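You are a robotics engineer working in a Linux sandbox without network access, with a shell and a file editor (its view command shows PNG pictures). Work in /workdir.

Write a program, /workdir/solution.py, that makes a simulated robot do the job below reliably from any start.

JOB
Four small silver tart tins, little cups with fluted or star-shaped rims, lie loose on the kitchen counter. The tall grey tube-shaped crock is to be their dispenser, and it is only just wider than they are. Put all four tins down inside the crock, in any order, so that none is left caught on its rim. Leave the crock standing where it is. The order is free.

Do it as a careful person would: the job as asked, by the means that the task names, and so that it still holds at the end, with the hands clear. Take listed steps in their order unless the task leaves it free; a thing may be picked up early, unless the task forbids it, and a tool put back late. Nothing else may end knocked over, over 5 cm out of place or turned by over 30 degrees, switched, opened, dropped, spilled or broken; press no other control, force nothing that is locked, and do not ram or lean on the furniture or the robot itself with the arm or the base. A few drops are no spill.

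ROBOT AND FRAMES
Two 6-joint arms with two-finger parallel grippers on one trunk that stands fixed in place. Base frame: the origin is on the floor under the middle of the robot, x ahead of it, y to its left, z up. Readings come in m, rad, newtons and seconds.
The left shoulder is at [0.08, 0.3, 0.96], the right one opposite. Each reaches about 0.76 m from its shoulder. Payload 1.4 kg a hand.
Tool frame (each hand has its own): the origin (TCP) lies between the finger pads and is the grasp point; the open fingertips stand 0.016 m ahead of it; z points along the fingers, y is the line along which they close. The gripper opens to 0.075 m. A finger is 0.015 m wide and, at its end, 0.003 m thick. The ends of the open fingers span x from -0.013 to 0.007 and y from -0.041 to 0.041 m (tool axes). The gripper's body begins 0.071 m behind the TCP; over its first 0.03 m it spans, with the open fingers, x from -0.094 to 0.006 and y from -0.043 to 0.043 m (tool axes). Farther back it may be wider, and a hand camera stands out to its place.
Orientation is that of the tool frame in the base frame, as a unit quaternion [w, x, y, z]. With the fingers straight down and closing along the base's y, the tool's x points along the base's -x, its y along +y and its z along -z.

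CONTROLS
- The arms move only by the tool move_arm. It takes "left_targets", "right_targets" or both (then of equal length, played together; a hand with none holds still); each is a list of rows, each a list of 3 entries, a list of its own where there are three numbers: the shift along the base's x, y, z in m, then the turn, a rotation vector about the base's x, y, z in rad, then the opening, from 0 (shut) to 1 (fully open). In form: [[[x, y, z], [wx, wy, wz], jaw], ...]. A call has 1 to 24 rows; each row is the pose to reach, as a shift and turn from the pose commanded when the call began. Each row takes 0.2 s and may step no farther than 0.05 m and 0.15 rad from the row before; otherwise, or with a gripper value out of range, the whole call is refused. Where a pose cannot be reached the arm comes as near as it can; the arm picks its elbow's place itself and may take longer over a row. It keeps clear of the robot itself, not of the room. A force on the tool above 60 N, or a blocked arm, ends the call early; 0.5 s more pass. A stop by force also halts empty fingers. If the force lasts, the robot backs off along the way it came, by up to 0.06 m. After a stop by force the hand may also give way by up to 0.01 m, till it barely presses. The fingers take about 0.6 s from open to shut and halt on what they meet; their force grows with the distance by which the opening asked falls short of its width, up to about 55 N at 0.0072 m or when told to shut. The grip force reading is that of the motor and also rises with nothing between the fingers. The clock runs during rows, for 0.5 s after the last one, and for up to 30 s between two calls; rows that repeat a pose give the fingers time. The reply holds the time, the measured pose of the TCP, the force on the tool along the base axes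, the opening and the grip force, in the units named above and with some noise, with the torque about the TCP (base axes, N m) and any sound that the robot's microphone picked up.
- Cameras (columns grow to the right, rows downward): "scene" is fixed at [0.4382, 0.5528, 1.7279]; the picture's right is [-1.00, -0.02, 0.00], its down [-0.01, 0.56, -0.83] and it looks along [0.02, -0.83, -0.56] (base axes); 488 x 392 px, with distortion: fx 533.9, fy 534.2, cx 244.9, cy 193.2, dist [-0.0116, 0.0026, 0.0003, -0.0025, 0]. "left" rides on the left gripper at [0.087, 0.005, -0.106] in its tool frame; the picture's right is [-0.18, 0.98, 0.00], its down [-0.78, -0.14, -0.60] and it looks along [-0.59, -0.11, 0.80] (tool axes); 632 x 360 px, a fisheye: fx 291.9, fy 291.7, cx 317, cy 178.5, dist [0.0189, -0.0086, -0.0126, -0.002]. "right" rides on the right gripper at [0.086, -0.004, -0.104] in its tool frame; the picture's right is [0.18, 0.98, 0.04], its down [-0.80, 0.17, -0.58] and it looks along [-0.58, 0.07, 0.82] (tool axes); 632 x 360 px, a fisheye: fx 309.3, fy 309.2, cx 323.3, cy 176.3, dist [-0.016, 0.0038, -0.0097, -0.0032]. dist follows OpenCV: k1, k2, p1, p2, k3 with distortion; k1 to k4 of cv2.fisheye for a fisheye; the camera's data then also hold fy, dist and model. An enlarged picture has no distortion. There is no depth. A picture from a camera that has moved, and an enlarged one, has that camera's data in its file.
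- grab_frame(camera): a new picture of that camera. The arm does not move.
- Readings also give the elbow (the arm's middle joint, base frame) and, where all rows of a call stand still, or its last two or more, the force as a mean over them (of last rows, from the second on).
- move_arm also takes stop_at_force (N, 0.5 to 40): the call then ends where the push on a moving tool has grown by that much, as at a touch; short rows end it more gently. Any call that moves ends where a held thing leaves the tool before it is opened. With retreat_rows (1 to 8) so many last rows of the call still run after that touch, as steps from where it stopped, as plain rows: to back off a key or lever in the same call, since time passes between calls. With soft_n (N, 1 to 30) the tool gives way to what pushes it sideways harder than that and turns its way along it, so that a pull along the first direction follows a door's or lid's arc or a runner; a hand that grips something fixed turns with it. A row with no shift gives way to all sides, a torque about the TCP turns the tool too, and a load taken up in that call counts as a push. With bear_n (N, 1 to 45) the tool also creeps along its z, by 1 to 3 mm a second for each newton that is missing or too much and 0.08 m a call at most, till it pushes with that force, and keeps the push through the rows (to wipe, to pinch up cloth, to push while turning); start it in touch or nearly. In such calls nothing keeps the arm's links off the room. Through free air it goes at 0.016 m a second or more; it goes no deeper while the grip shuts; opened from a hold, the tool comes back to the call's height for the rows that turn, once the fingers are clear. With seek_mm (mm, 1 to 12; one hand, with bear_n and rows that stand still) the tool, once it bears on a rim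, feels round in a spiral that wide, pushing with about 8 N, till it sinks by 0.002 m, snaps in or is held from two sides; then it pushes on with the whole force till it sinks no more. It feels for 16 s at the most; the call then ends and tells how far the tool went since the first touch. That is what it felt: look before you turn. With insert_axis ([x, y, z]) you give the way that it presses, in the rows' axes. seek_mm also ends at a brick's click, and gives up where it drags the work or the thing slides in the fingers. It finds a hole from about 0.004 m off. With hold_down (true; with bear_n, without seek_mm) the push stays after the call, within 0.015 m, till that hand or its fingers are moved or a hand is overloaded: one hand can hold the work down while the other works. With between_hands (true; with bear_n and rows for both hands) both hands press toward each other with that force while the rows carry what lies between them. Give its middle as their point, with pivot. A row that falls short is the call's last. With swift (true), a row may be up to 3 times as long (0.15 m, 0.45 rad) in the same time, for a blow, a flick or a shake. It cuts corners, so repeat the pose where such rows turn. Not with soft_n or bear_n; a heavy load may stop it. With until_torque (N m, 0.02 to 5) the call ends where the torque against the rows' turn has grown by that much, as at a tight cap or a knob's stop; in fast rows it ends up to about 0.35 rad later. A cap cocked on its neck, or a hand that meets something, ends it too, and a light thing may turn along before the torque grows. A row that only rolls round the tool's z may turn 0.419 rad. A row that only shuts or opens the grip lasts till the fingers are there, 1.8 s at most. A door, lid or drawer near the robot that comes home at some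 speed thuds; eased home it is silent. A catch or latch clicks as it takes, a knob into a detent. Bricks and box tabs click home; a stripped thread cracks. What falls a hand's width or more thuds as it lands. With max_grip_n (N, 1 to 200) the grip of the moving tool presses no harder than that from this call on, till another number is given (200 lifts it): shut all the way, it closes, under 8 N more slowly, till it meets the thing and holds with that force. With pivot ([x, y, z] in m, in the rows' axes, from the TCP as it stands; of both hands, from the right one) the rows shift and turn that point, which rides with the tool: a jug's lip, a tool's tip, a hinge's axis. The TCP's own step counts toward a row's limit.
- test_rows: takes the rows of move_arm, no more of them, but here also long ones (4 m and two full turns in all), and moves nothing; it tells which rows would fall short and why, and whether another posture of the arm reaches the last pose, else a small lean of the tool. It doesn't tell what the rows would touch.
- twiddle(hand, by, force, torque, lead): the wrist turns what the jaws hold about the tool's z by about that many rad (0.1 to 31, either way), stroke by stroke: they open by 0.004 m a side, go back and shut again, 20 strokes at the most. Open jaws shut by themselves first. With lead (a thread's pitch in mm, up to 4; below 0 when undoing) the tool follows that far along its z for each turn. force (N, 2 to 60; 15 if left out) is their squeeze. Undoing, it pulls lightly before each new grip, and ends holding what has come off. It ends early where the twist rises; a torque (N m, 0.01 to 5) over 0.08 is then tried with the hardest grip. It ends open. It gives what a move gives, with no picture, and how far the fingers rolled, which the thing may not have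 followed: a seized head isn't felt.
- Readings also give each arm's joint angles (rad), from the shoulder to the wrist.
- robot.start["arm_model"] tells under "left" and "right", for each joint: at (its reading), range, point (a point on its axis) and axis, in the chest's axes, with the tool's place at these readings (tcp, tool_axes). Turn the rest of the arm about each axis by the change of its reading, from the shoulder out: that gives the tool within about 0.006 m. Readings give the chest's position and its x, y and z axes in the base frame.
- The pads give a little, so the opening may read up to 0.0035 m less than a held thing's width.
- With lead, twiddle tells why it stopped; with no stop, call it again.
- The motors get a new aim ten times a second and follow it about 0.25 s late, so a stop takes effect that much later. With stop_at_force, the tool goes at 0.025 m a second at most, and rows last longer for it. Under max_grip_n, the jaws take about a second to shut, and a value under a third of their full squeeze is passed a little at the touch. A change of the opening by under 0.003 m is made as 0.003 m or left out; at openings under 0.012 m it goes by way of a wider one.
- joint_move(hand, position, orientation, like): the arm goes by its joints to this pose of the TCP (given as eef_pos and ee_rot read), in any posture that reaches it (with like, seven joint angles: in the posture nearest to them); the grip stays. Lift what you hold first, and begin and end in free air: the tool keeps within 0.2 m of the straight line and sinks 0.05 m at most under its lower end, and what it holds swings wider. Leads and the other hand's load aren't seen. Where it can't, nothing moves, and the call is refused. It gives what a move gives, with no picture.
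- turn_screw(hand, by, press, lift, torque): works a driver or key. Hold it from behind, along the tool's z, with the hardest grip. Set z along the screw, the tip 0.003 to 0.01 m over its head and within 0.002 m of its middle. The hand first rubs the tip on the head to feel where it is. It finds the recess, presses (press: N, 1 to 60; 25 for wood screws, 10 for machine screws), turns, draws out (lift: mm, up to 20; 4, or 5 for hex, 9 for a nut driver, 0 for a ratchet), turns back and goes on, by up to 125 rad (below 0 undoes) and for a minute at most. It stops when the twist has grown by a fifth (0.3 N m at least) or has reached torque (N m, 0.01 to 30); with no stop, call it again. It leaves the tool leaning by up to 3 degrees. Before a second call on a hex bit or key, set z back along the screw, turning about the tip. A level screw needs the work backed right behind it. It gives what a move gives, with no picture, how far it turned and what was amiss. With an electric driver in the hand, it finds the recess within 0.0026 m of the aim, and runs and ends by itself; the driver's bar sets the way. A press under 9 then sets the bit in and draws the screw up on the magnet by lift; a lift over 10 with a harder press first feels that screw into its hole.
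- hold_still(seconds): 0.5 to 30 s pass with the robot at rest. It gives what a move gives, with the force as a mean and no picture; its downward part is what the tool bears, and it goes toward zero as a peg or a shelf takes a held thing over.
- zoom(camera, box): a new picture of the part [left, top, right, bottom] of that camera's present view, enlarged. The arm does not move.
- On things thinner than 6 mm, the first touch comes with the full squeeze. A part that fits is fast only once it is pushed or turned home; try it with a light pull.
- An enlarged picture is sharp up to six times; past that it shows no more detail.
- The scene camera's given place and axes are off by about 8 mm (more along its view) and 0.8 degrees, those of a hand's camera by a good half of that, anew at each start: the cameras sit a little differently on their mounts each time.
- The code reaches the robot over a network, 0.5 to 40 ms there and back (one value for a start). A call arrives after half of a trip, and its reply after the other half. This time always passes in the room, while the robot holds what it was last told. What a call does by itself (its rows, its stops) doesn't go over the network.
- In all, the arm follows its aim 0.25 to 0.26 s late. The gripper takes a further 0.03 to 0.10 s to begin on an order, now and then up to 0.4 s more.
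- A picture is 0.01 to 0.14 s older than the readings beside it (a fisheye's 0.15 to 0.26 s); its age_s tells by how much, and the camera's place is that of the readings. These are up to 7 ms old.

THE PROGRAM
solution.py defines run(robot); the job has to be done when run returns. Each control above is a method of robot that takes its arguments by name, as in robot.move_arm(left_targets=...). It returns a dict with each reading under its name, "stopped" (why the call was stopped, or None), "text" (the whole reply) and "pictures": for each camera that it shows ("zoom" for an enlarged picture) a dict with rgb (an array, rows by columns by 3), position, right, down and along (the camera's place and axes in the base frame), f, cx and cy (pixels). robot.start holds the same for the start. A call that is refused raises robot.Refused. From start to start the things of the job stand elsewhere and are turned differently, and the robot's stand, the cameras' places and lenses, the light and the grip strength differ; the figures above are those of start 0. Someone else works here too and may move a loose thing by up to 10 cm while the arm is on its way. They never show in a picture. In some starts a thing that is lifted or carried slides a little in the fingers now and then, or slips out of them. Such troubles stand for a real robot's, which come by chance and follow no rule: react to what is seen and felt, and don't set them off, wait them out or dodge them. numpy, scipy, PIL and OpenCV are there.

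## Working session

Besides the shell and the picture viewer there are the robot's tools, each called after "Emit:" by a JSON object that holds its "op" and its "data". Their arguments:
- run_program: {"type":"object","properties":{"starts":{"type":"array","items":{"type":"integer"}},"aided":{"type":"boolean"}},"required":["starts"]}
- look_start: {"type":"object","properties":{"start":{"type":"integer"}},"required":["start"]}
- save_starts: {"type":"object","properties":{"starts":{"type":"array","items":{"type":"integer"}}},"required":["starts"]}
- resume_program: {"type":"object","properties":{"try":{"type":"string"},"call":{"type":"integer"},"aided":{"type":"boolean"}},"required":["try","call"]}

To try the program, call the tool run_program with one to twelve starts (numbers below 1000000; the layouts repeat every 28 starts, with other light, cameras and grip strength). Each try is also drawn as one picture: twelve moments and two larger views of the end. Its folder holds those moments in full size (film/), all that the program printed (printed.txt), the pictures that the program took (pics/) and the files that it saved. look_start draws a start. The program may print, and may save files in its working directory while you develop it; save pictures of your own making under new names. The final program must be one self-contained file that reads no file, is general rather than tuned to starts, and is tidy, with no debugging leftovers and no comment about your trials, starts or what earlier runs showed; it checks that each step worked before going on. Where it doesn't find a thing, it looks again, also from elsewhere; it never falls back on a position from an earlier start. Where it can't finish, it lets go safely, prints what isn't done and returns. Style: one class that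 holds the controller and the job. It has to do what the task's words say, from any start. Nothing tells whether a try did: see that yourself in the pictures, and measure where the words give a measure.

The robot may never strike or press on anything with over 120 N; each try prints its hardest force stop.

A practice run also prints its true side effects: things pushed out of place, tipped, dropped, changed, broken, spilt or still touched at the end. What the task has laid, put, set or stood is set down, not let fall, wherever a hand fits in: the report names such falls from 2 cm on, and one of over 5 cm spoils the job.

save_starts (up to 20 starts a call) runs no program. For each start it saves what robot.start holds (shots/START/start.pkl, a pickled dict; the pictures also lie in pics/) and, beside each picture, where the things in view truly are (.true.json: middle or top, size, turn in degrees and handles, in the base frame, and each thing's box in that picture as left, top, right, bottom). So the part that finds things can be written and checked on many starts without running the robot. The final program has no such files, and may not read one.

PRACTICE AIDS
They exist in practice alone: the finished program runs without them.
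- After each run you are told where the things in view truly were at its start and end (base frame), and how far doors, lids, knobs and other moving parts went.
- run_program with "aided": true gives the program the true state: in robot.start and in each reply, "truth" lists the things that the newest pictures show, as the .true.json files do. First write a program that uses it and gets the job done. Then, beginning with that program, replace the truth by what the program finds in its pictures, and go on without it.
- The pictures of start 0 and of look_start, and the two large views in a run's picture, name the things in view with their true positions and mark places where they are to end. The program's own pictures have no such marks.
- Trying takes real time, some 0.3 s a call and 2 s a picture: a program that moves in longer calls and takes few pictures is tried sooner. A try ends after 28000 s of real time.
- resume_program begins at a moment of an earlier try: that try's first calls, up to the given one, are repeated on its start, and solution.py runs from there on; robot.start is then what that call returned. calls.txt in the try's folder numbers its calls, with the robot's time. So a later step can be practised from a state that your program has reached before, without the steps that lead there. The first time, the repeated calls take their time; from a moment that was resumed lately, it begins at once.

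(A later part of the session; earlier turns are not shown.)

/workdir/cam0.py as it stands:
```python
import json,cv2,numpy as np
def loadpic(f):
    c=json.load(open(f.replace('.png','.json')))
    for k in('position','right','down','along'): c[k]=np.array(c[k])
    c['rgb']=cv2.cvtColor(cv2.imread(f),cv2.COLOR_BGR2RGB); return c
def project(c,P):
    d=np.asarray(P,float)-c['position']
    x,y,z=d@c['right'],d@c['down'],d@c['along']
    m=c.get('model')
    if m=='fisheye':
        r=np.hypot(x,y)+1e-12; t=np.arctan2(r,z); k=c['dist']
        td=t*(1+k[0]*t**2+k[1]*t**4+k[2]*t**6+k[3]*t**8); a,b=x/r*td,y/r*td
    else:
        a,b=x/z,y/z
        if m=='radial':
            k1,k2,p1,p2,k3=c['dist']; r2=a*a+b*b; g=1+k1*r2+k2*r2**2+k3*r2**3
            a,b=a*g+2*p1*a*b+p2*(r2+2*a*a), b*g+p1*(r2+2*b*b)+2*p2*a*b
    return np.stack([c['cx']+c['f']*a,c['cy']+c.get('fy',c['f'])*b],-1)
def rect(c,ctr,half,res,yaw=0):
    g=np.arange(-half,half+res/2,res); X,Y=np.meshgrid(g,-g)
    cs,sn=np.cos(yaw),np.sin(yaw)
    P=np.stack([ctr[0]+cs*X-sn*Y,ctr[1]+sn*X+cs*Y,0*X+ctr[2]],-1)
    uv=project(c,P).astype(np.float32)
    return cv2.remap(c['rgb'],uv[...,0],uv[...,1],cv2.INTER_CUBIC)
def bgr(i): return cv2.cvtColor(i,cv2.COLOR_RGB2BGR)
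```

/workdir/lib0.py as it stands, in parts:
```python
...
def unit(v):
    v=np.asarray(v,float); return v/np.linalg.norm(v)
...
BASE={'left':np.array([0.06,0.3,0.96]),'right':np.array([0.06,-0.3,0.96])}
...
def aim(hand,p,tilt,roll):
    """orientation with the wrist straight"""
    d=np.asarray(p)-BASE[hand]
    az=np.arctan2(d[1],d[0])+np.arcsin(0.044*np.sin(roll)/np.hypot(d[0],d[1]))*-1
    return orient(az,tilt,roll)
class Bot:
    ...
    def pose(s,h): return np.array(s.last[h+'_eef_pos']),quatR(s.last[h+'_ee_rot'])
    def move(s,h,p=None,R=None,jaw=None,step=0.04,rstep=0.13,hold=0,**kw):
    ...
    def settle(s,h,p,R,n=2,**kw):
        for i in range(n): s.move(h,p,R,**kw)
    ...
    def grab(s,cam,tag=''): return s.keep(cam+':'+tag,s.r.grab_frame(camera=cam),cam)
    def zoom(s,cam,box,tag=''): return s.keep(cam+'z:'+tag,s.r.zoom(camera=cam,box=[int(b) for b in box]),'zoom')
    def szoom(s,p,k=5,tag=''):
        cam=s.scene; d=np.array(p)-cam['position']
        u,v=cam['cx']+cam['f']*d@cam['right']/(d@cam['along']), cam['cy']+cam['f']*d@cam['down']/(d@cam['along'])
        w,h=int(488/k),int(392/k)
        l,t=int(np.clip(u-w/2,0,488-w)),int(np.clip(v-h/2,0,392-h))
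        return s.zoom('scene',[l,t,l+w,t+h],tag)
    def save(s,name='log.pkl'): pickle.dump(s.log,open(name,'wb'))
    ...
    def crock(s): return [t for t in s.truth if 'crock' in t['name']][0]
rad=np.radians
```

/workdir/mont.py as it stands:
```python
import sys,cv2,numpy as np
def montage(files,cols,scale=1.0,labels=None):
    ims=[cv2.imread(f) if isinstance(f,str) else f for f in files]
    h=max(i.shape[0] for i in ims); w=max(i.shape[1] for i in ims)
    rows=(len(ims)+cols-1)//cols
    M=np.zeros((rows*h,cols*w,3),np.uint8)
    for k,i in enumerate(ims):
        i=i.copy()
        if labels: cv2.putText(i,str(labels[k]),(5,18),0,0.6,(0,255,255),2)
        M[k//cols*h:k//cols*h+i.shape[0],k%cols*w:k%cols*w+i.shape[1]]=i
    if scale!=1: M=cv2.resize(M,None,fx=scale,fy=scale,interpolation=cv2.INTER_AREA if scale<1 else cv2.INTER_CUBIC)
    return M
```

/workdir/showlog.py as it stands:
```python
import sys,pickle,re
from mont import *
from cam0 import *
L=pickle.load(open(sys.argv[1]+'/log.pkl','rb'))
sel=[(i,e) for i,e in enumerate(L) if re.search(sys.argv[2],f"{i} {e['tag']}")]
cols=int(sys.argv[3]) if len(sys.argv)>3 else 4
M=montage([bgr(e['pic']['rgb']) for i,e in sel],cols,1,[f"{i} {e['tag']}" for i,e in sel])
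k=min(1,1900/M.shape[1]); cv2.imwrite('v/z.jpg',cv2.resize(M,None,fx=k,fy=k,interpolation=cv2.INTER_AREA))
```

View /workdir/v/z.jpg

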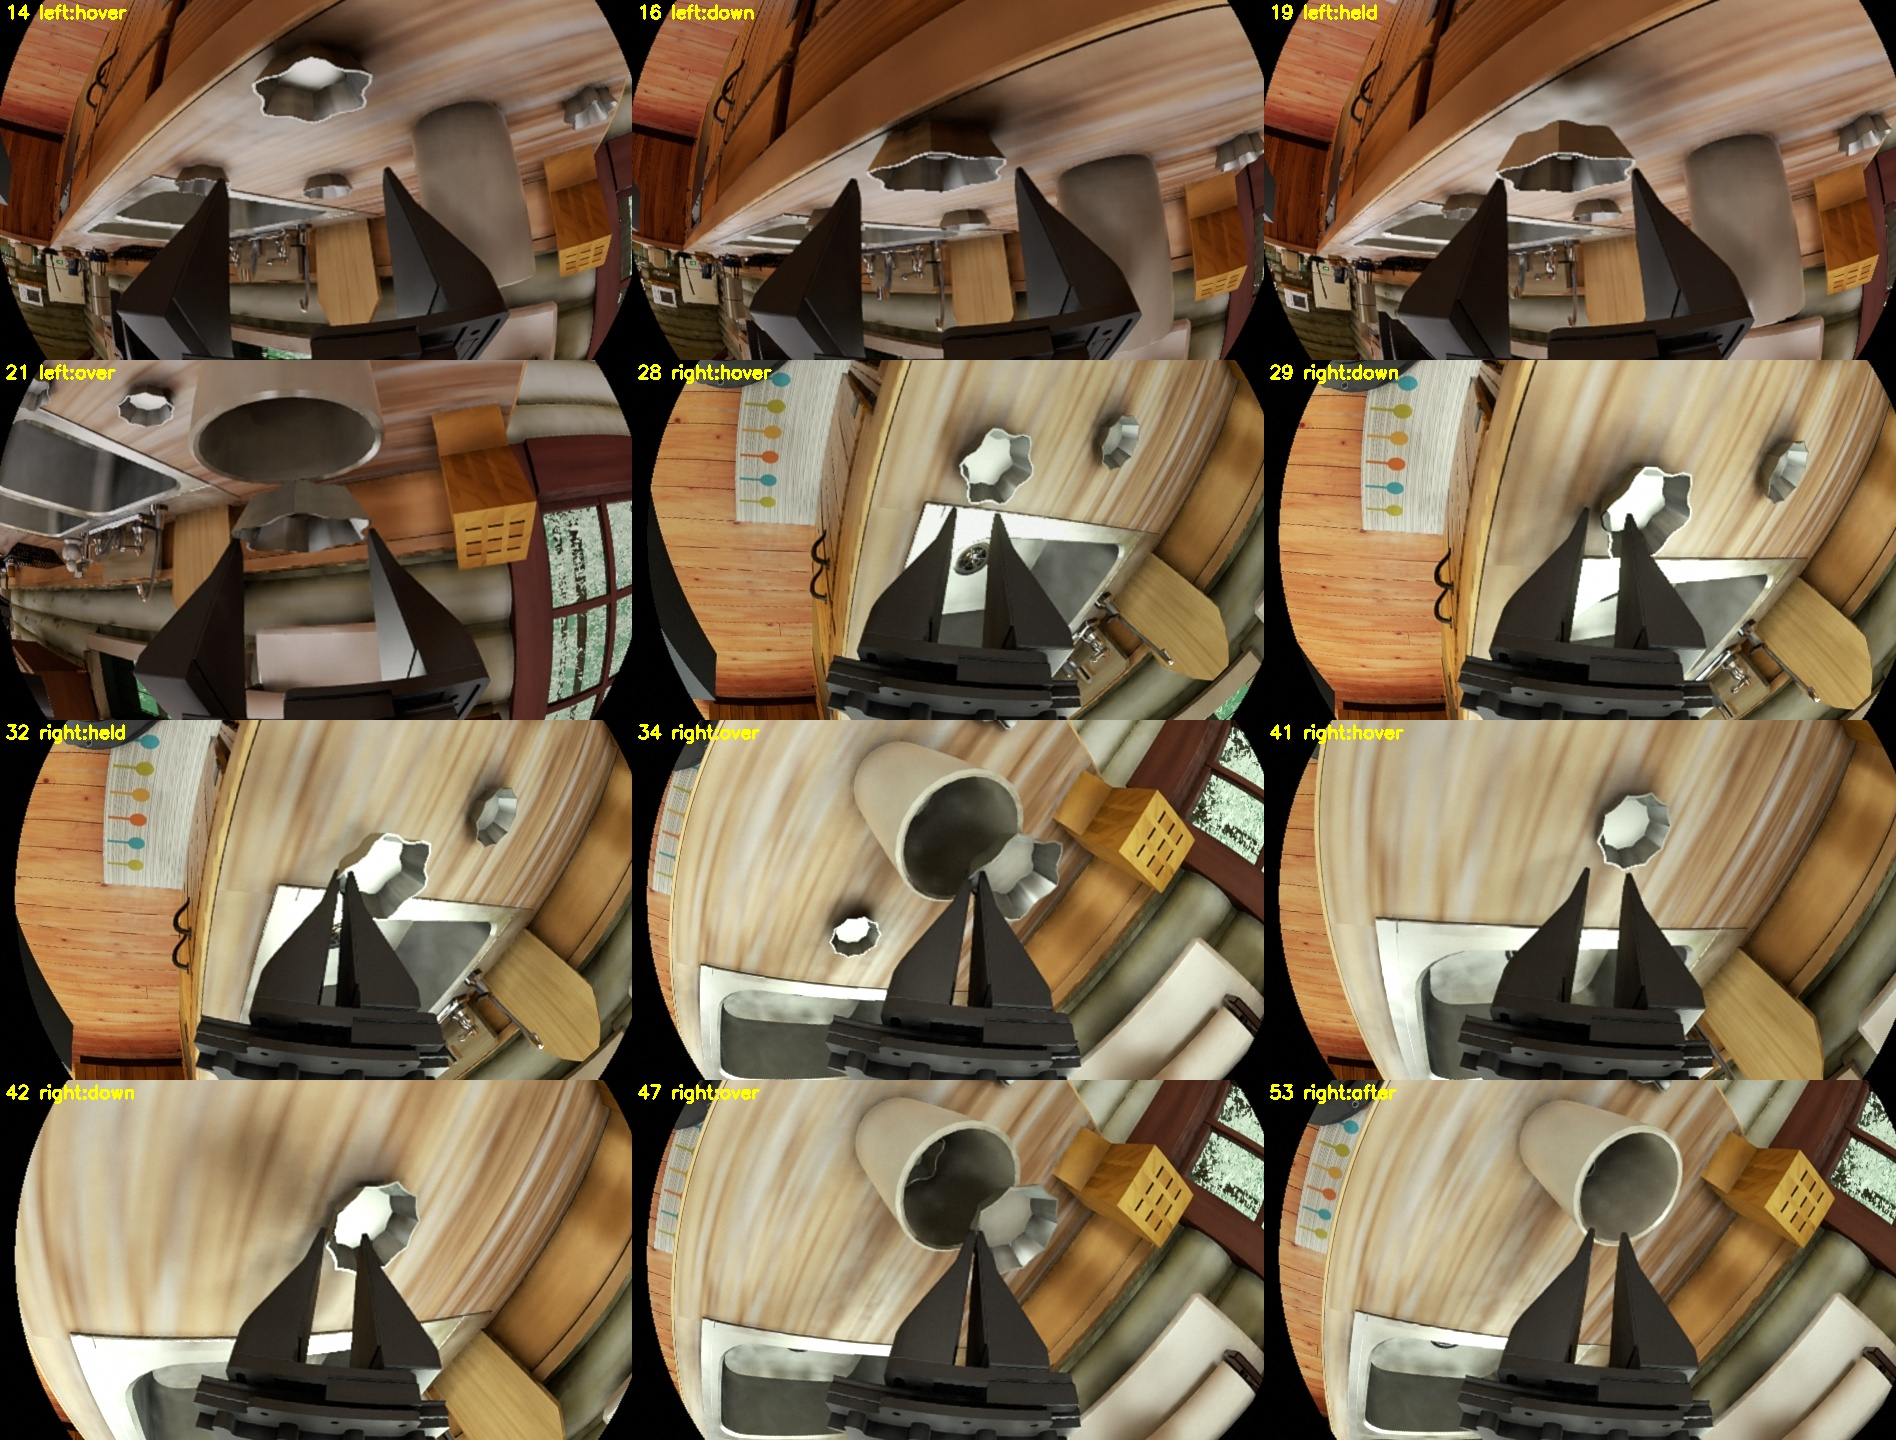

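```bash
cd /workdir; cat > lib1.py <<'E'

class Arm:
    def __init__(s,m,chest):
        s.q0=np.array(m['at']); s.rng=np.array(m['range']); s.pt=np.array(m['point'])+chest; s.ax=np.array(m['axis'])
        s.tcp=np.array(m['tcp'])+chest; s.R0=Rot.from_matrix(np.array(m['tool_axes']).T).as_matrix()
        s.base=np.array([s.pt[0,0],s.pt[0,1],s.pt[1,2]])
        s.out=np.linalg.norm((s.pt[1]-s.base)[:2]); s.l1=np.linalg.norm(s.pt[3]-s.pt[1]); s.l2=np.linalg.norm(s.pt[4]-s.pt[3])
        w=s.pt[6]+s.ax[6]*((s.pt[5]-s.pt[6])@s.ax[6])
        s.wrist=s.R0.T@(w-s.tcp); s.l3=np.linalg.norm(w-s.pt[4])
    def stretch(s,p,R):
        w=p+R@s.wrist; d=w-s.base; f=unit(d*[1,1,0]); n=np.array([-f[1],f[0],0])
        u=unit(R[:,2]-n*(R[:,2]@n)); j=w-u*s.l3
        return s.l1+s.l2-np.linalg.norm(j-s.base-f*s.out)
E
cat > e3.py <<'E'
def near(b,p):
    return min(b.tins(),key=lambda t:np.linalg.norm(np.array(t['centre'])-p))
def mouth(cr):
    a=rad(cr['yaw']-90); k=(cr['size'][1]-cr['size'][0])/2
    return np.array([cr['centre'][0]-k*np.cos(a),cr['centre'][1]-k*np.sin(a),cr['foot_top_z'][1]])
def tiltfor(arm,h,p,roll,lo=26):
    for t in range(lo,80):
        if arm.stretch(p,aim(h,p,rad(t),roll))>0.012: return rad(t)
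    return rad(65)
def hz(b,h,tag):
    b.grab(h,tag); b.zoom(h,[166,30,466,330],tag)
def run(robot):
    b=Bot(robot); arms={h:Arm(robot.start['arm_model'][h],np.array(robot.start['chest position'])) for h in BASE}
    print(arms['left'].wrist,arms['left'].l1,arms['left'].l2,arms['left'].l3)
    tins=b.tins(); cr=b.crock()
    for h in BASE:
        p,R=b.pose(h); hz(b,h,'start'); b.move(h,p+[-0.02,0,0.15])
    park={h:np.array([0.30,BASE[h][1]*1.2,1.05]) for h in BASE}
    for h in BASE:
        b.move(h,park[h],aim(h,park[h],rad(20),0)); hz(b,h,'park')
    b.grab('scene','park')
    for t in tins: b.szoom(t['centre'],4,'tin')
    b.szoom(cr['centre'],3.3,'crock')
    order=sorted(range(4),key=lambda i:tins[i]['centre'][0])
    for i in order:
        c=np.array(tins[i]['centre']); top=mouth(cr)
        h=min(BASE,key=lambda h:max(np.linalg.norm((c-BASE[h])[:2]),np.linalg.norm((top-BASE[h])[:2])+0.02))
        arm=arms[h]
        d=c-BASE[h]; e=top-BASE[h]
        roll=rad(90) if h=='right' else rad(-90)
        tilt=tiltfor(arm,h,c-unit(d)*0.028+[0,0,0.02],roll)
        R=aim(h,c,tilt,roll)
        b.move(h,park[h],aim(h,park[h],rad(26),roll),jaw=0.3)
        q=c-R[:,2]*0.2
        b.move(h,q,R); hz(b,h,'far')
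        for k in range(2):
            t=near(b,c); c=np.array(t['centre']); d=c-BASE[h]
            tilt=tiltfor(arm,h,c-unit(d)*0.028+[0,0,0.02],roll)
            R=aim(h,c,tilt,roll); f=unit(R[:,2]*[1,1,0])
            g=np.array([c[0],c[1],t['foot_top_z'][1]])-f*(t['size'][0]/2-0.001)
            b.settle(h,g-R[:,2]*0.045,R); hz(b,h,'hover')
        b.settle(h,g,R); hz(b,h,'down')
        b.move(h,jaw=0,max_grip_n=20,hold=3); op=b.last[h+'_opening']
        p,R=b.pose(h)
        b.move(h,p-R[:,2]*0.04); p,R=b.pose(h)
        hz(b,h,'held'); t=near(b,p)
        off=R.T@(np.array(t['centre'])-p)
        print('HELD',i,h,'tilt',np.degrees(tilt).round(),'open',op,'off',np.round(off*1000,1),'tintilt',t['tilt'],'relyaw',round(np.degrees(np.arctan2(-f[1],-f[0]))-t['yaw'])%(60,36,72,60)[i])
        if op<0.0003: 
            b.move(h,q,R); b.move(h,park[h],aim(h,park[h],rad(26),roll)); continue
        b.move(h,p-R[:,2]*0.17)
        b.szoom(top,4,'crock'); cr=b.crock(); top=mouth(cr)
        tilt=tiltfor(arm,h,top-unit(e)*0.03+[0,0,0.045],roll)
        R=aim(h,top,tilt,roll); f=unit(R[:,2]*[1,1,0])
        q=top+[0,0,0.06]-f*0.12
        b.move(h,q,R); hz(b,h,'before')
        b.settle(h,top+[0,0,0.04]-R@off,R)
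        for k in range(2):
            p,_=b.pose(h)
            hz(b,h,'over'); t=near(b,p)
            want=p+top-t['centre']; want[2]=p[2]+top[2]+(0.008,-0.012)[k]-(t['centre'][2]-0.01*np.cos(rad(t['tilt']))-0.023*np.sin(rad(t['tilt'])))
            b.settle(h,want,R)
        hz(b,h,'in'); b.szoom(top,4,'in'); t=near(b,b.pose(h)[0]); print('IN tilt',np.degrees(tilt).round(),np.round((t['centre']-top)*1000),t['tilt'],'crock',np.round((mouth(b.crock())-top)*1000),b.crock()['tilt'])
        b.move(h,jaw=0.014/0.075,hold=2)
        def rep(tag): print(tag,[(np.round((t['centre']-top)*1000).astype(int).tolist(),t['tilt']) for t in b.tins() if np.linalg.norm((t['centre']-top)[:2])<0.06])
        b.szoom(top,4,'rel'); rep('REL')
        p,R=b.pose(h)
        b.move(h,p-R[:,2]*0.05+[0,0,0.01]); hz(b,h,'after'); b.szoom(top-[0,0,0.05],3,'after'); rep('AFT')
        b.move(h,park[h],aim(h,park[h],rad(26),roll))
    b.grab('scene','end')
    b.save()
E
cat lib0.py lib1.py e3.py > solution.py; df -h . | tail -1
```

```text
/dev/vda        252G  1.6G   80G   2% /
```

Emit:
{"op": "run_program", "data": {"starts": [55,6,10,12], "aided": true}}

```text
start 55: the program ran to its end; ended at 105 s after 176 calls; force stops 0; side effects: none; picture: runs/006_start55/film.png
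truly, at the start (base frame, m): tart tin middle [0.436, -0.175, 0.842], turned 119.0 degrees; utensil crock middle [0.566, 0.038, 0.897], turned 80.0 degrees; tart tin middle [0.569, -0.131, 0.842], turned 126.0 degrees; tart tin middle [0.524, 0.143, 0.842], turned -110.0 degrees; tart tin middle [0.407, 0.015, 0.842], turned 135.0 degrees; candle drawer middle [0.56, 0.021, 0.717], slid to 0.0 (shut 0.0, open 0.333); drinking water tap middle [0.764, -0.41, 0.884], turned to -0.0 degrees (shut 0.0, open 50.0); faucet spout middle [0.743, -0.545, 0.9], turned to 0.0 degrees (shut 0.0, open 92.0)
truly, at the end (base frame, m): utensil crock middle [0.559, 0.038, 0.897], turned 80.0 degrees; tart tin middle [0.542, 0.042, 0.866], turned 144.0 degrees; tart tin middle [0.534, 0.134, 0.842], turned -126.0 degrees
truly, parts that move: candle drawer slides from 0 (shut) to 333 (open) mm: 0 at the start, 0 to 0 on the way, 0 at the end; drinking water tap turns from 0 (shut) to 50 (open) degrees: -0 at the start, -0 to -0 on the way, -0 at the end; faucet spout turns from 0 (shut) to 92 (open) degrees: 0 at the start, 0 to 0 on the way, 0 at the end; paper towel roll turns from 0 (shut) to 360 (open) degrees: -0 at the start, -0 to -0 on the way, -0 at the end
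893] err mm [-0.5  0.6 -2.1] deg [ 0.1  0.1 -0.1] F [-1.2, 0.5, 0.0] open 0.0231 g 0.0 
t=86.7 right d=[ 19.6   4.  -38.3] at [ 0.5363 -0.1394  0.8517] err mm [-3.5 -1.3  0.7] deg [-0.   0.8 -0.1] F [-0.3, -0.6, 1.2] open 0.0231 g 0.0 
t=87.5 right d=[ 3.5  1.3 -0.7] at [ 0.5401 -0.1382  0.8518] err mm [ 0.3 -0.1  0.8] deg [ 0.  -0.  -0.1] F [-4.9, -0.8, 0.6] open 0.0231 g 0.1 
t=89.9 right d=[0. 0. 0.] at [ 0.5413 -0.1384  0.8514] err mm [ 1.2 -0.2 -0.4] deg [-0.1 -0.3  0.4] F [-2.4, 0.4, 0.9] open 0.0031 g 23.0 
t=90.9 right d=[-17.2  -4.2  35.8] at [ 0.5285 -0.1408  0.8811] err mm [ 4.4  1.8 -6.1] deg [-0.  -0.   0.1] F [5.4, 1.2, -0.7] open 0.0031 g 22.6 
HELD 1 right tilt 26.0 open 0.0031 off [-1.7 24.2 21. ] tintilt 5 relyaw 1
t=92.5 right d=[-73.3 -18.  152.3] at [ 0.4521 -0.1599  1.0302] err mm [-3.1 -1.1 -3.2] deg [-0.2  0.7  0.1] F [2.6, 0.8, -0.7] open 0.0031 g 22.5 
t=93.9 right d=[-13.1 140.1  -9.2] at [ 0.4368 -0.0205  1.0279] err mm [-2.2 -0.7  6.9] deg [ 0.5 -0.4 -0.3] F [1.1, -0.5, 0.2] open 0.0031 g 22.0 
t=95.3 right d=[ 77.5  48.1 -19.1] at [0.5174 0.0288 1.013 ] err mm [3.1 1.2 4.2] deg [ 0.4 -0.7 -0. ] F [-9.5, -6.0, -3.4] open 0.0031 g 22.6 
t=96.2 right d=[-3.1 -1.2 -4.2] at [0.5138 0.0272 1.0027] err mm [-0.5 -0.4 -6.1] deg [-0.3  0.7 -0. ] F [-8.3, -6.2, -5.2] open 0.0031 g 22.0 
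t=97.1 right d=[  1.8  -1.8 -12.4] at [0.5161 0.0271 0.9856] err mm [ 0.5  1.7 -4.7] deg [-0.4  0.7 -0. ] F [6.4, 5.1, 2.2] open 0.0031 g 22.1 
t=97.8 right d=[-0.5 -1.7  4.7] at [0.515  0.0252 0.9867] err mm [-0.6 -0.2 -3.6] deg [-0.3  0.1  0.3] F [1.5, 1.8, 0.3] open 0.0031 g 22.3 
t=98.7 right d=[  1.8  -1.8 -15.4] at [0.5162 0.0244 0.9726] err mm [-0.6  1.   1.3] deg [ 0.1 -0.2 -0.2] F [9.9, 6.5, 2.1] open 0.0031 g 22.6 
t=99.6 right d=[ 0.6 -1.  -1.3] at [0.5153 0.0229 0.9713] err mm [-1.5 -0.5  0. ] deg [ 0.  -0.2 -0.1] F [0.0, 0.7, -0.5] open 0.0031 g 22.4 
IN tilt 27.0 [-1. -1.  0.] 5 crock [0. 0. 0.] 0
t=101.1 right d=[0. 0. 0.] at [0.5157 0.023  0.9734] err mm [0.4 0.1 2.1] deg [ 0.  -0.2 -0. ] F [-1.8, -0.7, -2.1] open 0.0139 g 0.0 
REL [([0, 1, -104], 8), ([0, 0, -95], 8), ([0, 1, -112], 0)]
t=102.1 right d=[-19.7 -11.8  54.4] at [0.498  0.0114 1.0253] err mm [ 2.   0.2 -2.5] deg [-0.   0.2 -0.1] F [-4.1, -3.3, -5.1] open 0.0139 g 0.0 
AFT [([0, 1, -104], 8), ([0, 0, -95], 8), ([0, 1, -112], 0)]
t=105.0 right d=[-198.  -371.4   24.7] at [ 0.3025 -0.3627  1.06  ] err mm [ 2.5 -2.7 10. ] deg [-1.  -1.3 -0.2] F [2.7, 1.8, 2.1] open 0.0139 g 0.2

start 6: the program ran to its end; ended at 109 s after 199 calls; force stops 0; side effects: none; picture: runs/006_start6/film.png
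truly, at the start (base frame, m): tart tin middle [0.587, -0.096, 0.883], turned 81.0 degrees; utensil crock middle [0.626, 0.154, 0.945], turned -134.0 degrees; tart tin middle [0.694, -0.093, 0.883], turned -99.0 degrees; tart tin middle [0.422, 0.242, 0.883], turned 115.0 degrees; tart tin middle [0.525, 0.014, 0.883], turned -12.0 degrees; candle drawer middle [0.574, 0.076, 0.752], slid to 0.0 (shut 0.0, open 0.348)
truly, at the end (base frame, m): utensil crock middle [0.624, 0.154, 0.945], turned -134.0 degrees; tart tin middle [0.64, 0.142, 0.92], turned -77.0 degrees
truly, parts that move: candle drawer slides from 0 (shut) to 348 (open) mm: 0 at the start, 0 to 0 on the way, 0 at the end; paper towel roll turns from 0 (shut) to 360 (open) degrees: -0 at the start, -0 to -0 on the way, -0 at the end; drinking water tap turns from 0 (shut) to 50 (open) degrees: -0 at the start, -0 to -0 on the way, -0 at the end; hot tap turns from 0 (shut) to 70 (open) degrees: 0 at the start, 0 to 0 on the way, 0 at the end; faucet spout turns from 0 (shut) to 92 (open) degrees: 0 at the start, 0 to 0 on the way, 0 at the end
-0.1  0. ] F [2.6, -2.0, 0.8] open 0.022 g 0.0 
t=91.8 left d=[ 32.3 -17.3 -25.2] at [ 0.6637 -0.0761  0.8975] err mm [-0.8  1.   4.5] deg [-0.3 -0.4 -0. ] F [-15.2, 7.0, 1.2] open 0.022 g 0.1 
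t=92.6 left d=[ 0.8 -1.  -4.5] at [ 0.6649 -0.078   0.8937] err mm [ 0.4 -0.9  0.7] deg [-0.2 -0.  -0.2] F [-8.7, 4.1, 1.4] open 0.022 g 0.0 
t=94.9 left d=[0. 0. 0.] at [ 0.6638 -0.0784  0.8907] err mm [-1.1 -0.4 -3. ] deg [ 0.1  0.5 -0.2] F [5.9, -4.0, 2.0] open 0.0032 g 21.4 
t=95.8 left d=[-28.8  16.1  22.6] at [ 0.6344 -0.0615  0.8916] err mm [ -0.6   0.8 -21.7] deg [ 0.9  1.5 -0. ] F [10.0, -5.7, -1.6] open 0.0032 g 20.8 
HELD 1 left tilt 56.0 open 0.0032 off [ -2.1 -20.3  27. ] tintilt 25 relyaw 32
t=97.4 left d=[-119.9   66.8  100.3] at [0.5179 0.0035 1.0024] err mm [ 3.4 -1.8 10.5] deg [-0.5 -1.   0.2] F [5.9, -4.3, 0.2] open 0.0032 g 21.1 
t=98.9 left d=[  4.5 159.4  74.6] at [0.5166 0.1641 1.0826] err mm [-5.8  1.2  5.6] deg [-0.1 -0.5 -0.3] F [-2.9, -0.7, -2.3] open 0.0032 g 21.1 
t=100.2 left d=[ 91.4 -20.4 -15.6] at [0.6079 0.1443 1.067 ] err mm [-0.1  0.6  0. ] deg [ 0.1  0.3 -0.2] F [-12.7, 2.1, -7.1] open 0.0032 g 21.0 
t=100.9 left d=[ 0.1 -0.6 -0. ] at [0.6088 0.1435 1.0668] err mm [ 0.8 -0.2 -0.2] deg [-0.   0.1 -0.2] F [3.8, -1.5, 1.9] open 0.0032 g 21.3 
t=101.7 left d=[ -1.9  -2.6 -20.5] at [0.6091 0.1429 1.031 ] err mm [  2.2   2.  -15.3] deg [0.4 1.9 0.1] F [9.1, -0.9, 3.5] open 0.0032 g 20.9 
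t=102.4 left d=[-2.2 -2.  15.3] at [0.6071 0.1412 1.0488] err mm [0.2 0.3 2.5] deg [-0.  -0.4  0.3] F [11.8, -1.3, 4.5] open 0.0032 g 21.2 
t=103.1 left d=[ -0.9  -1.6 -22.2] at [0.6057 0.1412 1.0276] err mm [-0.5  1.6  1. ] deg [-0.  -0.1  0.3] F [-0.8, -0.5, -1.1] open 0.0032 g 21.0 
t=103.8 left d=[ 0.5 -1.6 -1. ] at [0.6054 0.1397 1.0279] err mm [-0.8  0.1  1.3] deg [ 0.1 -0.1  0. ] F [-2.6, 1.6, -2.2] open 0.0032 g 20.7 
IN tilt 36.0 [-1. -0.  3.] 9 crock [0. 0. 0.] 0
t=105.2 left d=[0. 0. 0.] at [0.6061 0.1396 1.0288] err mm [ 0.7 -0.1  0.9] deg [-0.1 -0.2  0.1] F [-2.9, 1.4, -3.7] open 0.0142 g 0.0 
REL [([0, 2, -107], 5), ([0, 3, -97], 13), ([0, 2, -126], 0), ([1, 2, -116], 5)]
t=106.1 left d=[-29.1   5.7  50.3] at [0.581  0.145  1.0789] err mm [ 4.  -0.3 -0.2] deg [-0.  -0.2 -0. ] F [1.3, -0.2, -2.2] open 0.0142 g 0.0 
AFT [([0, 2, -107], 5), ([0, 3, -97], 13), ([0, 2, -126], 0), ([1, 2, -116], 5)]
t=108.5 left d=[-281.   215.   -28.9] at [0.3018 0.3578 1.0579] err mm [ 1.8 -2.2  7.9] deg [ 0.6 -1.1 -0.1] F [3.7, -0.5, 3.2] open 0.0142 g 0.2

start 10: the program ran to its end; ended at 113 s after 199 calls; force stops 0; side effects: none; picture: runs/006_start10/film.png
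truly, at the start (base frame, m): tart tin middle [0.574, -0.118, 0.852], turned 63.0 degrees; utensil crock middle [0.659, 0.067, 0.91], turned -168.0 degrees; tart tin middle [0.707, -0.153, 0.852], turned -169.0 degrees; tart tin middle [0.453, 0.197, 0.852], turned -62.0 degrees; tart tin middle [0.521, 0.031, 0.852], turned 70.0 degrees; candle drawer middle [0.6, 0.06, 0.726], slid to 0.0 (shut 0.0, open 0.336)
truly, at the end (base frame, m): utensil crock middle [0.66, 0.066, 0.91], turned -167.0 degrees; tart tin middle [0.663, 0.048, 0.885], turned -140.0 degrees
truly, parts that move: candle drawer slides from 0 (shut) to 336 (open) mm: 0 at the start, 0 to 0 on the way, 0 at the end; paper towel roll turns from 0 (shut) to 360 (open) degrees: 0 at the start, 0 to 0 on the way, 0 at the end; drinking water tap turns from 0 (shut) to 50 (open) degrees: -0 at the start, -0 to -0 on the way, -0 at the end; faucet spout turns from 0 (shut) to 92 (open) degrees: 0 at the start, 0 to 0 on the way, 0 at the end; hot tap turns from 0 (shut) to 70 (open) degrees: 0 at the start, 0 to 0 on the way, 0 at the end
] F [6.6, 1.3, -1.4] open 0.0228 g 0.0 
t=95.4 right d=[ 23.1   3.8 -39.2] at [ 0.6764 -0.1573  0.8769] err mm [ 0.   0.5 14.9] deg [ 0.1 -1.4  0.1] F [-11.5, -0.9, -1.4] open 0.0228 g 0.0 
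t=96.2 right d=[ -0.   -0.5 -14.9] at [ 0.6774 -0.1574  0.8679] err mm [1.  0.4 5.9] deg [ 0.2 -0.6 -0.1] F [-15.9, -1.8, 0.6] open 0.0228 g 0.4 
t=98.6 right d=[0. 0. 0.] at [ 0.6779 -0.1577  0.8649] err mm [ 0.5 -0.3 -3. ] deg [ 0.1  0.4 -0.1] F [-7.6, -1.1, -0.1] open 0.0058 g 21.3 
t=99.3 right d=[-21.1  -3.4  33.8] at [ 0.6551 -0.161   0.8807] err mm [ -1.7   0.1 -18. ] deg [-0.3  1.8  0.1] F [12.3, 2.4, 0.1] open 0.0058 g 21.2 
HELD 1 right tilt 32.0 open 0.0058 off [-2.  14.5 24.4] tintilt 1 relyaw 0
t=100.9 right d=[-85.  -14.1 146.5] at [ 0.5713 -0.1763  1.0292] err mm [ 1.2 -1.2  2. ] deg [ 0.  -0.3 -0.1] F [7.2, 1.0, 1.6] open 0.0058 g 21.2 
t=102.5 right d=[-14.5 170.2   6.8] at [ 0.5544 -0.0071  1.0434] err mm [-2.4 -1.   7.4] deg [ 0.2 -0.1 -0. ] F [6.5, 1.8, 2.8] open 0.0058 g 21.2 
t=103.9 right d=[ 83.8  43.4 -23.8] at [0.6402 0.0367 1.0265] err mm [2.  0.4 6.9] deg [ 0.5 -0.8  0. ] F [-14.1, -6.7, -4.3] open 0.0058 g 20.9 
t=104.6 right d=[-2.  -0.4 -6.9] at [0.6377 0.0356 1.0161] err mm [-0.5 -0.7 -3.5] deg [-0.2  0.4 -0. ] F [-9.3, -4.4, -2.4] open 0.0058 g 21.0 
t=105.4 right d=[-0.6  3.  -8.1] at [0.6364 0.0382 0.9961] err mm [ -0.7  -0.4 -11.9] deg [-0.7  1.2  0. ] F [7.2, 3.2, 1.6] open 0.0058 g 21.0 
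t=106.1 right d=[ 0.7  0.4 11.9] at [0.6377 0.0387 1.0024] err mm [ 0.6  0.1 -5.6] deg [-0.3  0.4  0. ] F [3.7, 1.0, -1.0] open 0.0058 g 21.1 
t=106.9 right d=[ -0.6   1.  -13.1] at [0.6377 0.0396 0.9928] err mm [ 0.6 -0.1  3.5] deg [ 0.1 -0.2  0.1] F [12.7, 4.9, 2.3] open 0.0058 g 21.0 
t=107.7 right d=[-0.6  0.1 -3.5] at [0.6384 0.04   0.991 ] err mm [1.3 0.3 1.7] deg [ 0.3 -0.6  0. ] F [10.1, 4.5, 1.9] open 0.0058 g 21.3 
IN tilt 52.0 [2. 0. 8.] 23 crock [0. 0. 0.] 0
t=108.9 right d=[0. 0. 0.] at [0.6393 0.0409 0.9986] err mm [0.9 0.9 7.6] deg [ 0.6 -1.2  0.1] F [5.7, 2.3, 0.9] open 0.0138 g 0.3 
REL [([-1, 2, -99], 4), ([7, 4, -2], 5), ([0, 2, -117], 0), ([0, 2, -108], 4)]
t=109.8 right d=[-36.2 -18.   39.4] at [0.6022 0.022  1.0346] err mm [-0.9 -0.9 -3.4] deg [-0.3  0.5 -0.1] F [8.5, 3.3, 3.1] open 0.0138 g 0.0 
AFT [([-1, 1, -100], 0), ([-1, 1, -91], 1), ([-1, 1, -117], 0), ([-1, 1, -108], 0)]
t=113.1 right d=[-302.2 -382.    15.4] at [ 0.2997 -0.3593  1.05  ] err mm [-0.3  0.7  0. ] deg [-0.5  0.3 -0.2] F [2.3, 1.7, -0.3] open 0.0138 g 0.1

start 12: the program ran to its end; ended at 108 s after 199 calls; force stops 0; side effects: none; picture: runs/006_start12/film.png
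truly, at the start (base frame, m): tart tin middle [0.584, -0.181, 0.853], turned 26.0 degrees; utensil crock middle [0.713, -0.012, 0.908], turned 68.0 degrees; tart tin middle [0.695, -0.197, 0.853], turned -40.0 degrees; tart tin middle [0.505, 0.042, 0.853], turned -77.0 degrees; tart tin middle [0.484, -0.086, 0.853], turned 7.0 degrees; candle drawer middle [0.62, -0.019, 0.727], slid to 0.0 (shut 0.0, open 0.334)
truly, at the end (base frame, m): tart tin middle [0.694, -0.008, 0.879], turned 40.0 degrees; utensil crock middle [0.713, -0.012, 0.908], turned 68.0 degrees; tart tin middle [0.696, -0.005, 0.887], turned -47.0 degrees; tart tin middle [0.691, -0.01, 0.871], turned -90.0 degrees; tart tin middle [0.694, -0.007, 0.859], turned -3.0 degrees
truly, parts that move: candle drawer slides from 0 (shut) to 334 (open) mm: 0 at the start, 0 to 0 on the way, 0 at the end; paper towel roll turns from 0 (shut) to 360 (open) degrees: -0 at the start, -0 to -0 on the way, -0 at the end; drinking water tap turns from 0 (shut) to 50 (open) degrees: -0 at the start, -0 to -0 on the way, -0 at the end; faucet spout turns from 0 (shut) to 92 (open) degrees: 0 at the start, 0 to 0 on the way, 0 at the end; hot tap turns from 0 (shut) to 70 (open) degrees: 0 at the start, 0 to 0 on the way, 0 at the end
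right d=[ 20.3   1.5 -38. ] at [ 0.6635 -0.2014  0.8662] err mm [-1.6 -1.6  4.2] deg [ 0.1 -0.  -0.1] F [-14.6, -1.5, 0.0] open 0.0223 g 0.0 
t=91.7 right d=[ 1.6  1.6 -4.2] at [ 0.6638 -0.1996  0.8648] err mm [-1.3  0.2  2.8] deg [-0.   0.1  0. ] F [-17.2, -2.4, 1.1] open 0.0226 g 0.6 
t=94.3 right d=[0. 0. 0.] at [ 0.6715 -0.1982  0.8644] err mm [ 7.7  1.4 -0.4] deg [ 0.2 -1.7  0.1] F [0.8, -0.3, 1.8] open 0.0034 g 22.0 
t=95.0 right d=[-19.1  -1.8  35.1] at [ 0.6491 -0.2006  0.8792] err mm [ -3.3  -0.6 -20.3] deg [-0.1  2.3 -0.1] F [11.8, 0.4, 0.4] open 0.0034 g 22.7 
HELD 1 right tilt 27.0 open 0.0034 off [-8.1 20.4 22.5] tintilt 8 relyaw 29
t=96.6 right d=[-74.9  -7.5 152.4] at [ 0.5735 -0.207   1.0308] err mm [-0.7  1.1 -0.8] deg [-0.1  0.4  0.1] F [5.4, 0.7, 0.0] open 0.0034 g 23.2 
t=98.1 right d=[ 10.1 158.5   2.2] at [ 0.5827 -0.0481  1.0386] err mm [-0.9  0.4  5.6] deg [ 0.2  0.1 -0.3] F [-2.2, -0.6, -1.3] open 0.0034 g 22.6 
t=99.2 right d=[ 81.5  39.8 -27.8] at [ 0.665  -0.0107  1.0222] err mm [ 0.8 -2.4 11.4] deg [ 0.4 -1.5 -0.1] F [-13.2, -5.8, -3.5] open 0.0025 g 17.1 
t=100.0 right d=[ -0.8   2.4 -11.4] at [ 0.6647 -0.0094  1.0129] err mm [ 0.5 -1.1  2.1] deg [ 0.  -0.2  0.1] F [-1.5, -0.9, 0.6] open 0.0025 g 17.4 
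t=100.7 right d=[ -0.6   2.1 -11.6] at [ 0.6621 -0.006   0.9935] err mm [-2.   1.3 -7.8] deg [-0.6  0.8  0.2] F [-5.1, -2.5, -0.7] open 0.0025 g 16.2 
t=101.4 right d=[ 2.  -1.3  7.8] at [ 0.6629 -0.0067  0.9947] err mm [-1.2  0.6 -6.6] deg [-0.4  0.7 -0.1] F [-0.3, -1.3, -1.5] open 0.0025 g 16.5 
t=102.4 right d=[  1.4  -0.9 -11.9] at [ 0.6664 -0.0056  0.9825] err mm [ 2.1  2.  -0.3] deg [ 0.2 -0.3  0.1] F [13.1, 5.2, 1.6] open 0.0025 g 16.4 
t=103.1 right d=[-2.1 -2.   0.3] at [ 0.6662 -0.0066  0.9818] err mm [ 1.9  1.  -1. ] deg [ 0.3 -0.3 -0.1] F [-0.9, -0.3, -1.6] open 0.0025 g 16.2 
IN tilt 52.0 [1. 3. 7.] 27 crock [0. 0. 0.] 0
t=104.5 right d=[0. 0. 0.] at [ 0.6668 -0.0065  0.9874] err mm [0.6 0.1 5.6] deg [ 0.1 -0.6  0.1] F [6.8, 2.7, 1.6] open 0.0143 g 0.0 
REL [([-1, -4, -94], 24), ([5, 6, -9], 24), ([-3, -5, -102], 21), ([0, -2, -114], 0)]
t=105.4 right d=[-37.2 -14.6  40.1] at [ 0.6287 -0.021   1.0236] err mm [-0.9  0.1 -3.9] deg [-0.2  0.4 -0. ] F [9.7, 4.0, 2.2] open 0.0143 g 0.1 
AFT [([-1, -3, -94], 26), ([1, 0, -86], 19), ([-4, -5, -102], 22), ([-1, -2, -114], 0)]
t=108.4 right d=[-328.7 -339.    26.4] at [ 0.3008 -0.3612  1.0554] err mm [ 0.8 -1.2  5.4] deg [-0.2 -0.3 -0.1] F [3.9, 0.8, 2.3] open 0.0143 g 0.1
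```

```bash
cd /workdir; for s in 55 6 10 12; do echo == $s; head -1 runs/006_start$s/printed.txt; grep -E "^(HELD|IN|STOP)|\['" runs/006_start$s/printed.txt | cut -c1-150; done; python3 showlog.py runs/006_start55 'z:(far|down|held|before|in|after)' 6
```

```text
== 55
[-4.39950472e-02  2.26641941e-05 -1.66237560e-01] 0.26394554362595324 0.2522277740456034 0.07404455914534726
HELD 3 left tilt 26.0 open 0.0014 off [  3.7 -28.4  22.6] tintilt 7 relyaw 19
IN tilt 26.0 [-1. -0. -3.] 6 crock [0. 0. 0.] 0
HELD 0 left tilt 26.0 open 0.0044 off [  7.7 -27.9  24.7] tintilt 5 relyaw 36
IN tilt 26.0 [ 0. -1. -2.] 4 crock [0. 0. 0.] 0
t=57.4 left d=[0. 0. 0.] at [0.5185 0.053  0.9649] err mm [ 0.5 -0.3 -1.4] deg [-0.2 -0.   0.3] F [3.0, -1.0, 2.4] open 0.0143 g 0.1 ['heard: thud']
HELD 2 left tilt 26.0 open 0.0 off [  6.6 -27.9  62.2] tintilt 0 relyaw 4
HELD 1 right tilt 26.0 open 0.0031 off [-1.7 24.2 21. ] tintilt 5 relyaw 1
IN tilt 27.0 [-1. -1.  0.] 5 crock [0. 0. 0.] 0
== 6
[-4.40317723e-02  8.08539832e-09 -1.66283340e-01] 0.2639575912907223 0.25219662963648026 0.0740093185292915
HELD 2 left tilt 26.0 open 0.005 off [ -3.7 -23.5  20.1] tintilt 3 relyaw 59
IN tilt 37.0 [-1. -1.  4.] 11 crock [0. 0. 0.] 0
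HELD 3 left tilt 26.0 open 0.0023 off [ -2.2 -22.8  22.4] tintilt 2 relyaw 39
IN tilt 36.0 [-1. -0.  6.] 10 crock [0. 0. 0.] 0
t=53.8 left d=[0. 0. 0.] at [0.6086 0.1441 1.0269] err mm [-0.3 -0.9  0.2] deg [-0.1 -0.1 -0. ] F [-0.3, -0.7, -0.3] open 0.0144 g 0.1 ['heard: thud']
HELD 0 left tilt 33.0 open 0.002 off [  0.3 -23.1  29.8] tintilt 6 relyaw 8
IN tilt 36.0 [-1.  2.  7.] 10 crock [0. 0. 0.] 0
HELD 1 left tilt 56.0 open 0.0032 off [ -2.1 -20.3  27. ] tintilt 25 relyaw 32
IN tilt 36.0 [-1. -0.  3.] 9 crock [0. 0. 0.] 0
== 10
[-4.40100265e-02 -2.99308211e-05 -1.66351483e-01] 0.2639911172748053 0.25222553399685765 0.07398149481322648
HELD 2 left tilt 26.0 open 0.005 off [ -2.8 -23.2  19.5] tintilt 2 relyaw 17
IN tilt 42.0 [-0.  0.  4.] 16 crock [0. 0. 0.] 0
HELD 3 left tilt 26.0 open 0.005 off [  1.  -22.6  21.5] tintilt 3 relyaw 31
IN tilt 42.0 [-1. -1.  5.] 16 crock [0. 0. 0.] 0
HELD 0 left tilt 32.0 open 0.0055 off [ -0.1 -22.1  20.1] tintilt 4 relyaw 22
IN tilt 42.0 [ 4. -1.  3.] 16 crock [0. 0. 0.] 0
HELD 1 right tilt 32.0 open 0.0058 off [-2.  14.5 24.4] tintilt 1 relyaw 0
IN tilt 52.0 [2. 0. 8.] 23 crock [0. 0. 0.] 0
== 12
[-4.39398672e-02 -2.83758734e-05 -1.66293471e-01] 0.2639911172748053 0.2522672590725955 0.07400018499232874
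HELD 3 right tilt 26.0 open 0.004 off [-8.7 19.7 21.4] tintilt 7 relyaw 28
IN tilt 52.0 [1. 1. 9.] 28 crock [0. 0. 0.] 0
HELD 2 right tilt 26.0 open 0.0043 off [-10.9  18.3  20.2] tintilt 6 relyaw 13
IN tilt 52.0 [-0. -0. 11.] 28 crock [0. 0. 0.] 0
HELD 0 right tilt 26.0 open 0.0056 off [-7.5 20.4 22.2] tintilt 8 relyaw 54
IN tilt 52.0 [ 1. -0. 10.] 27 crock [0. 0. 0.] 0
HELD 1 right tilt 27.0 open 0.0034 off [-8.1 20.4 22.5] tintilt 8 relyaw 29
IN tilt 52.0 [1. 3. 7.] 27 crock [0. 0. 0.] 0
```

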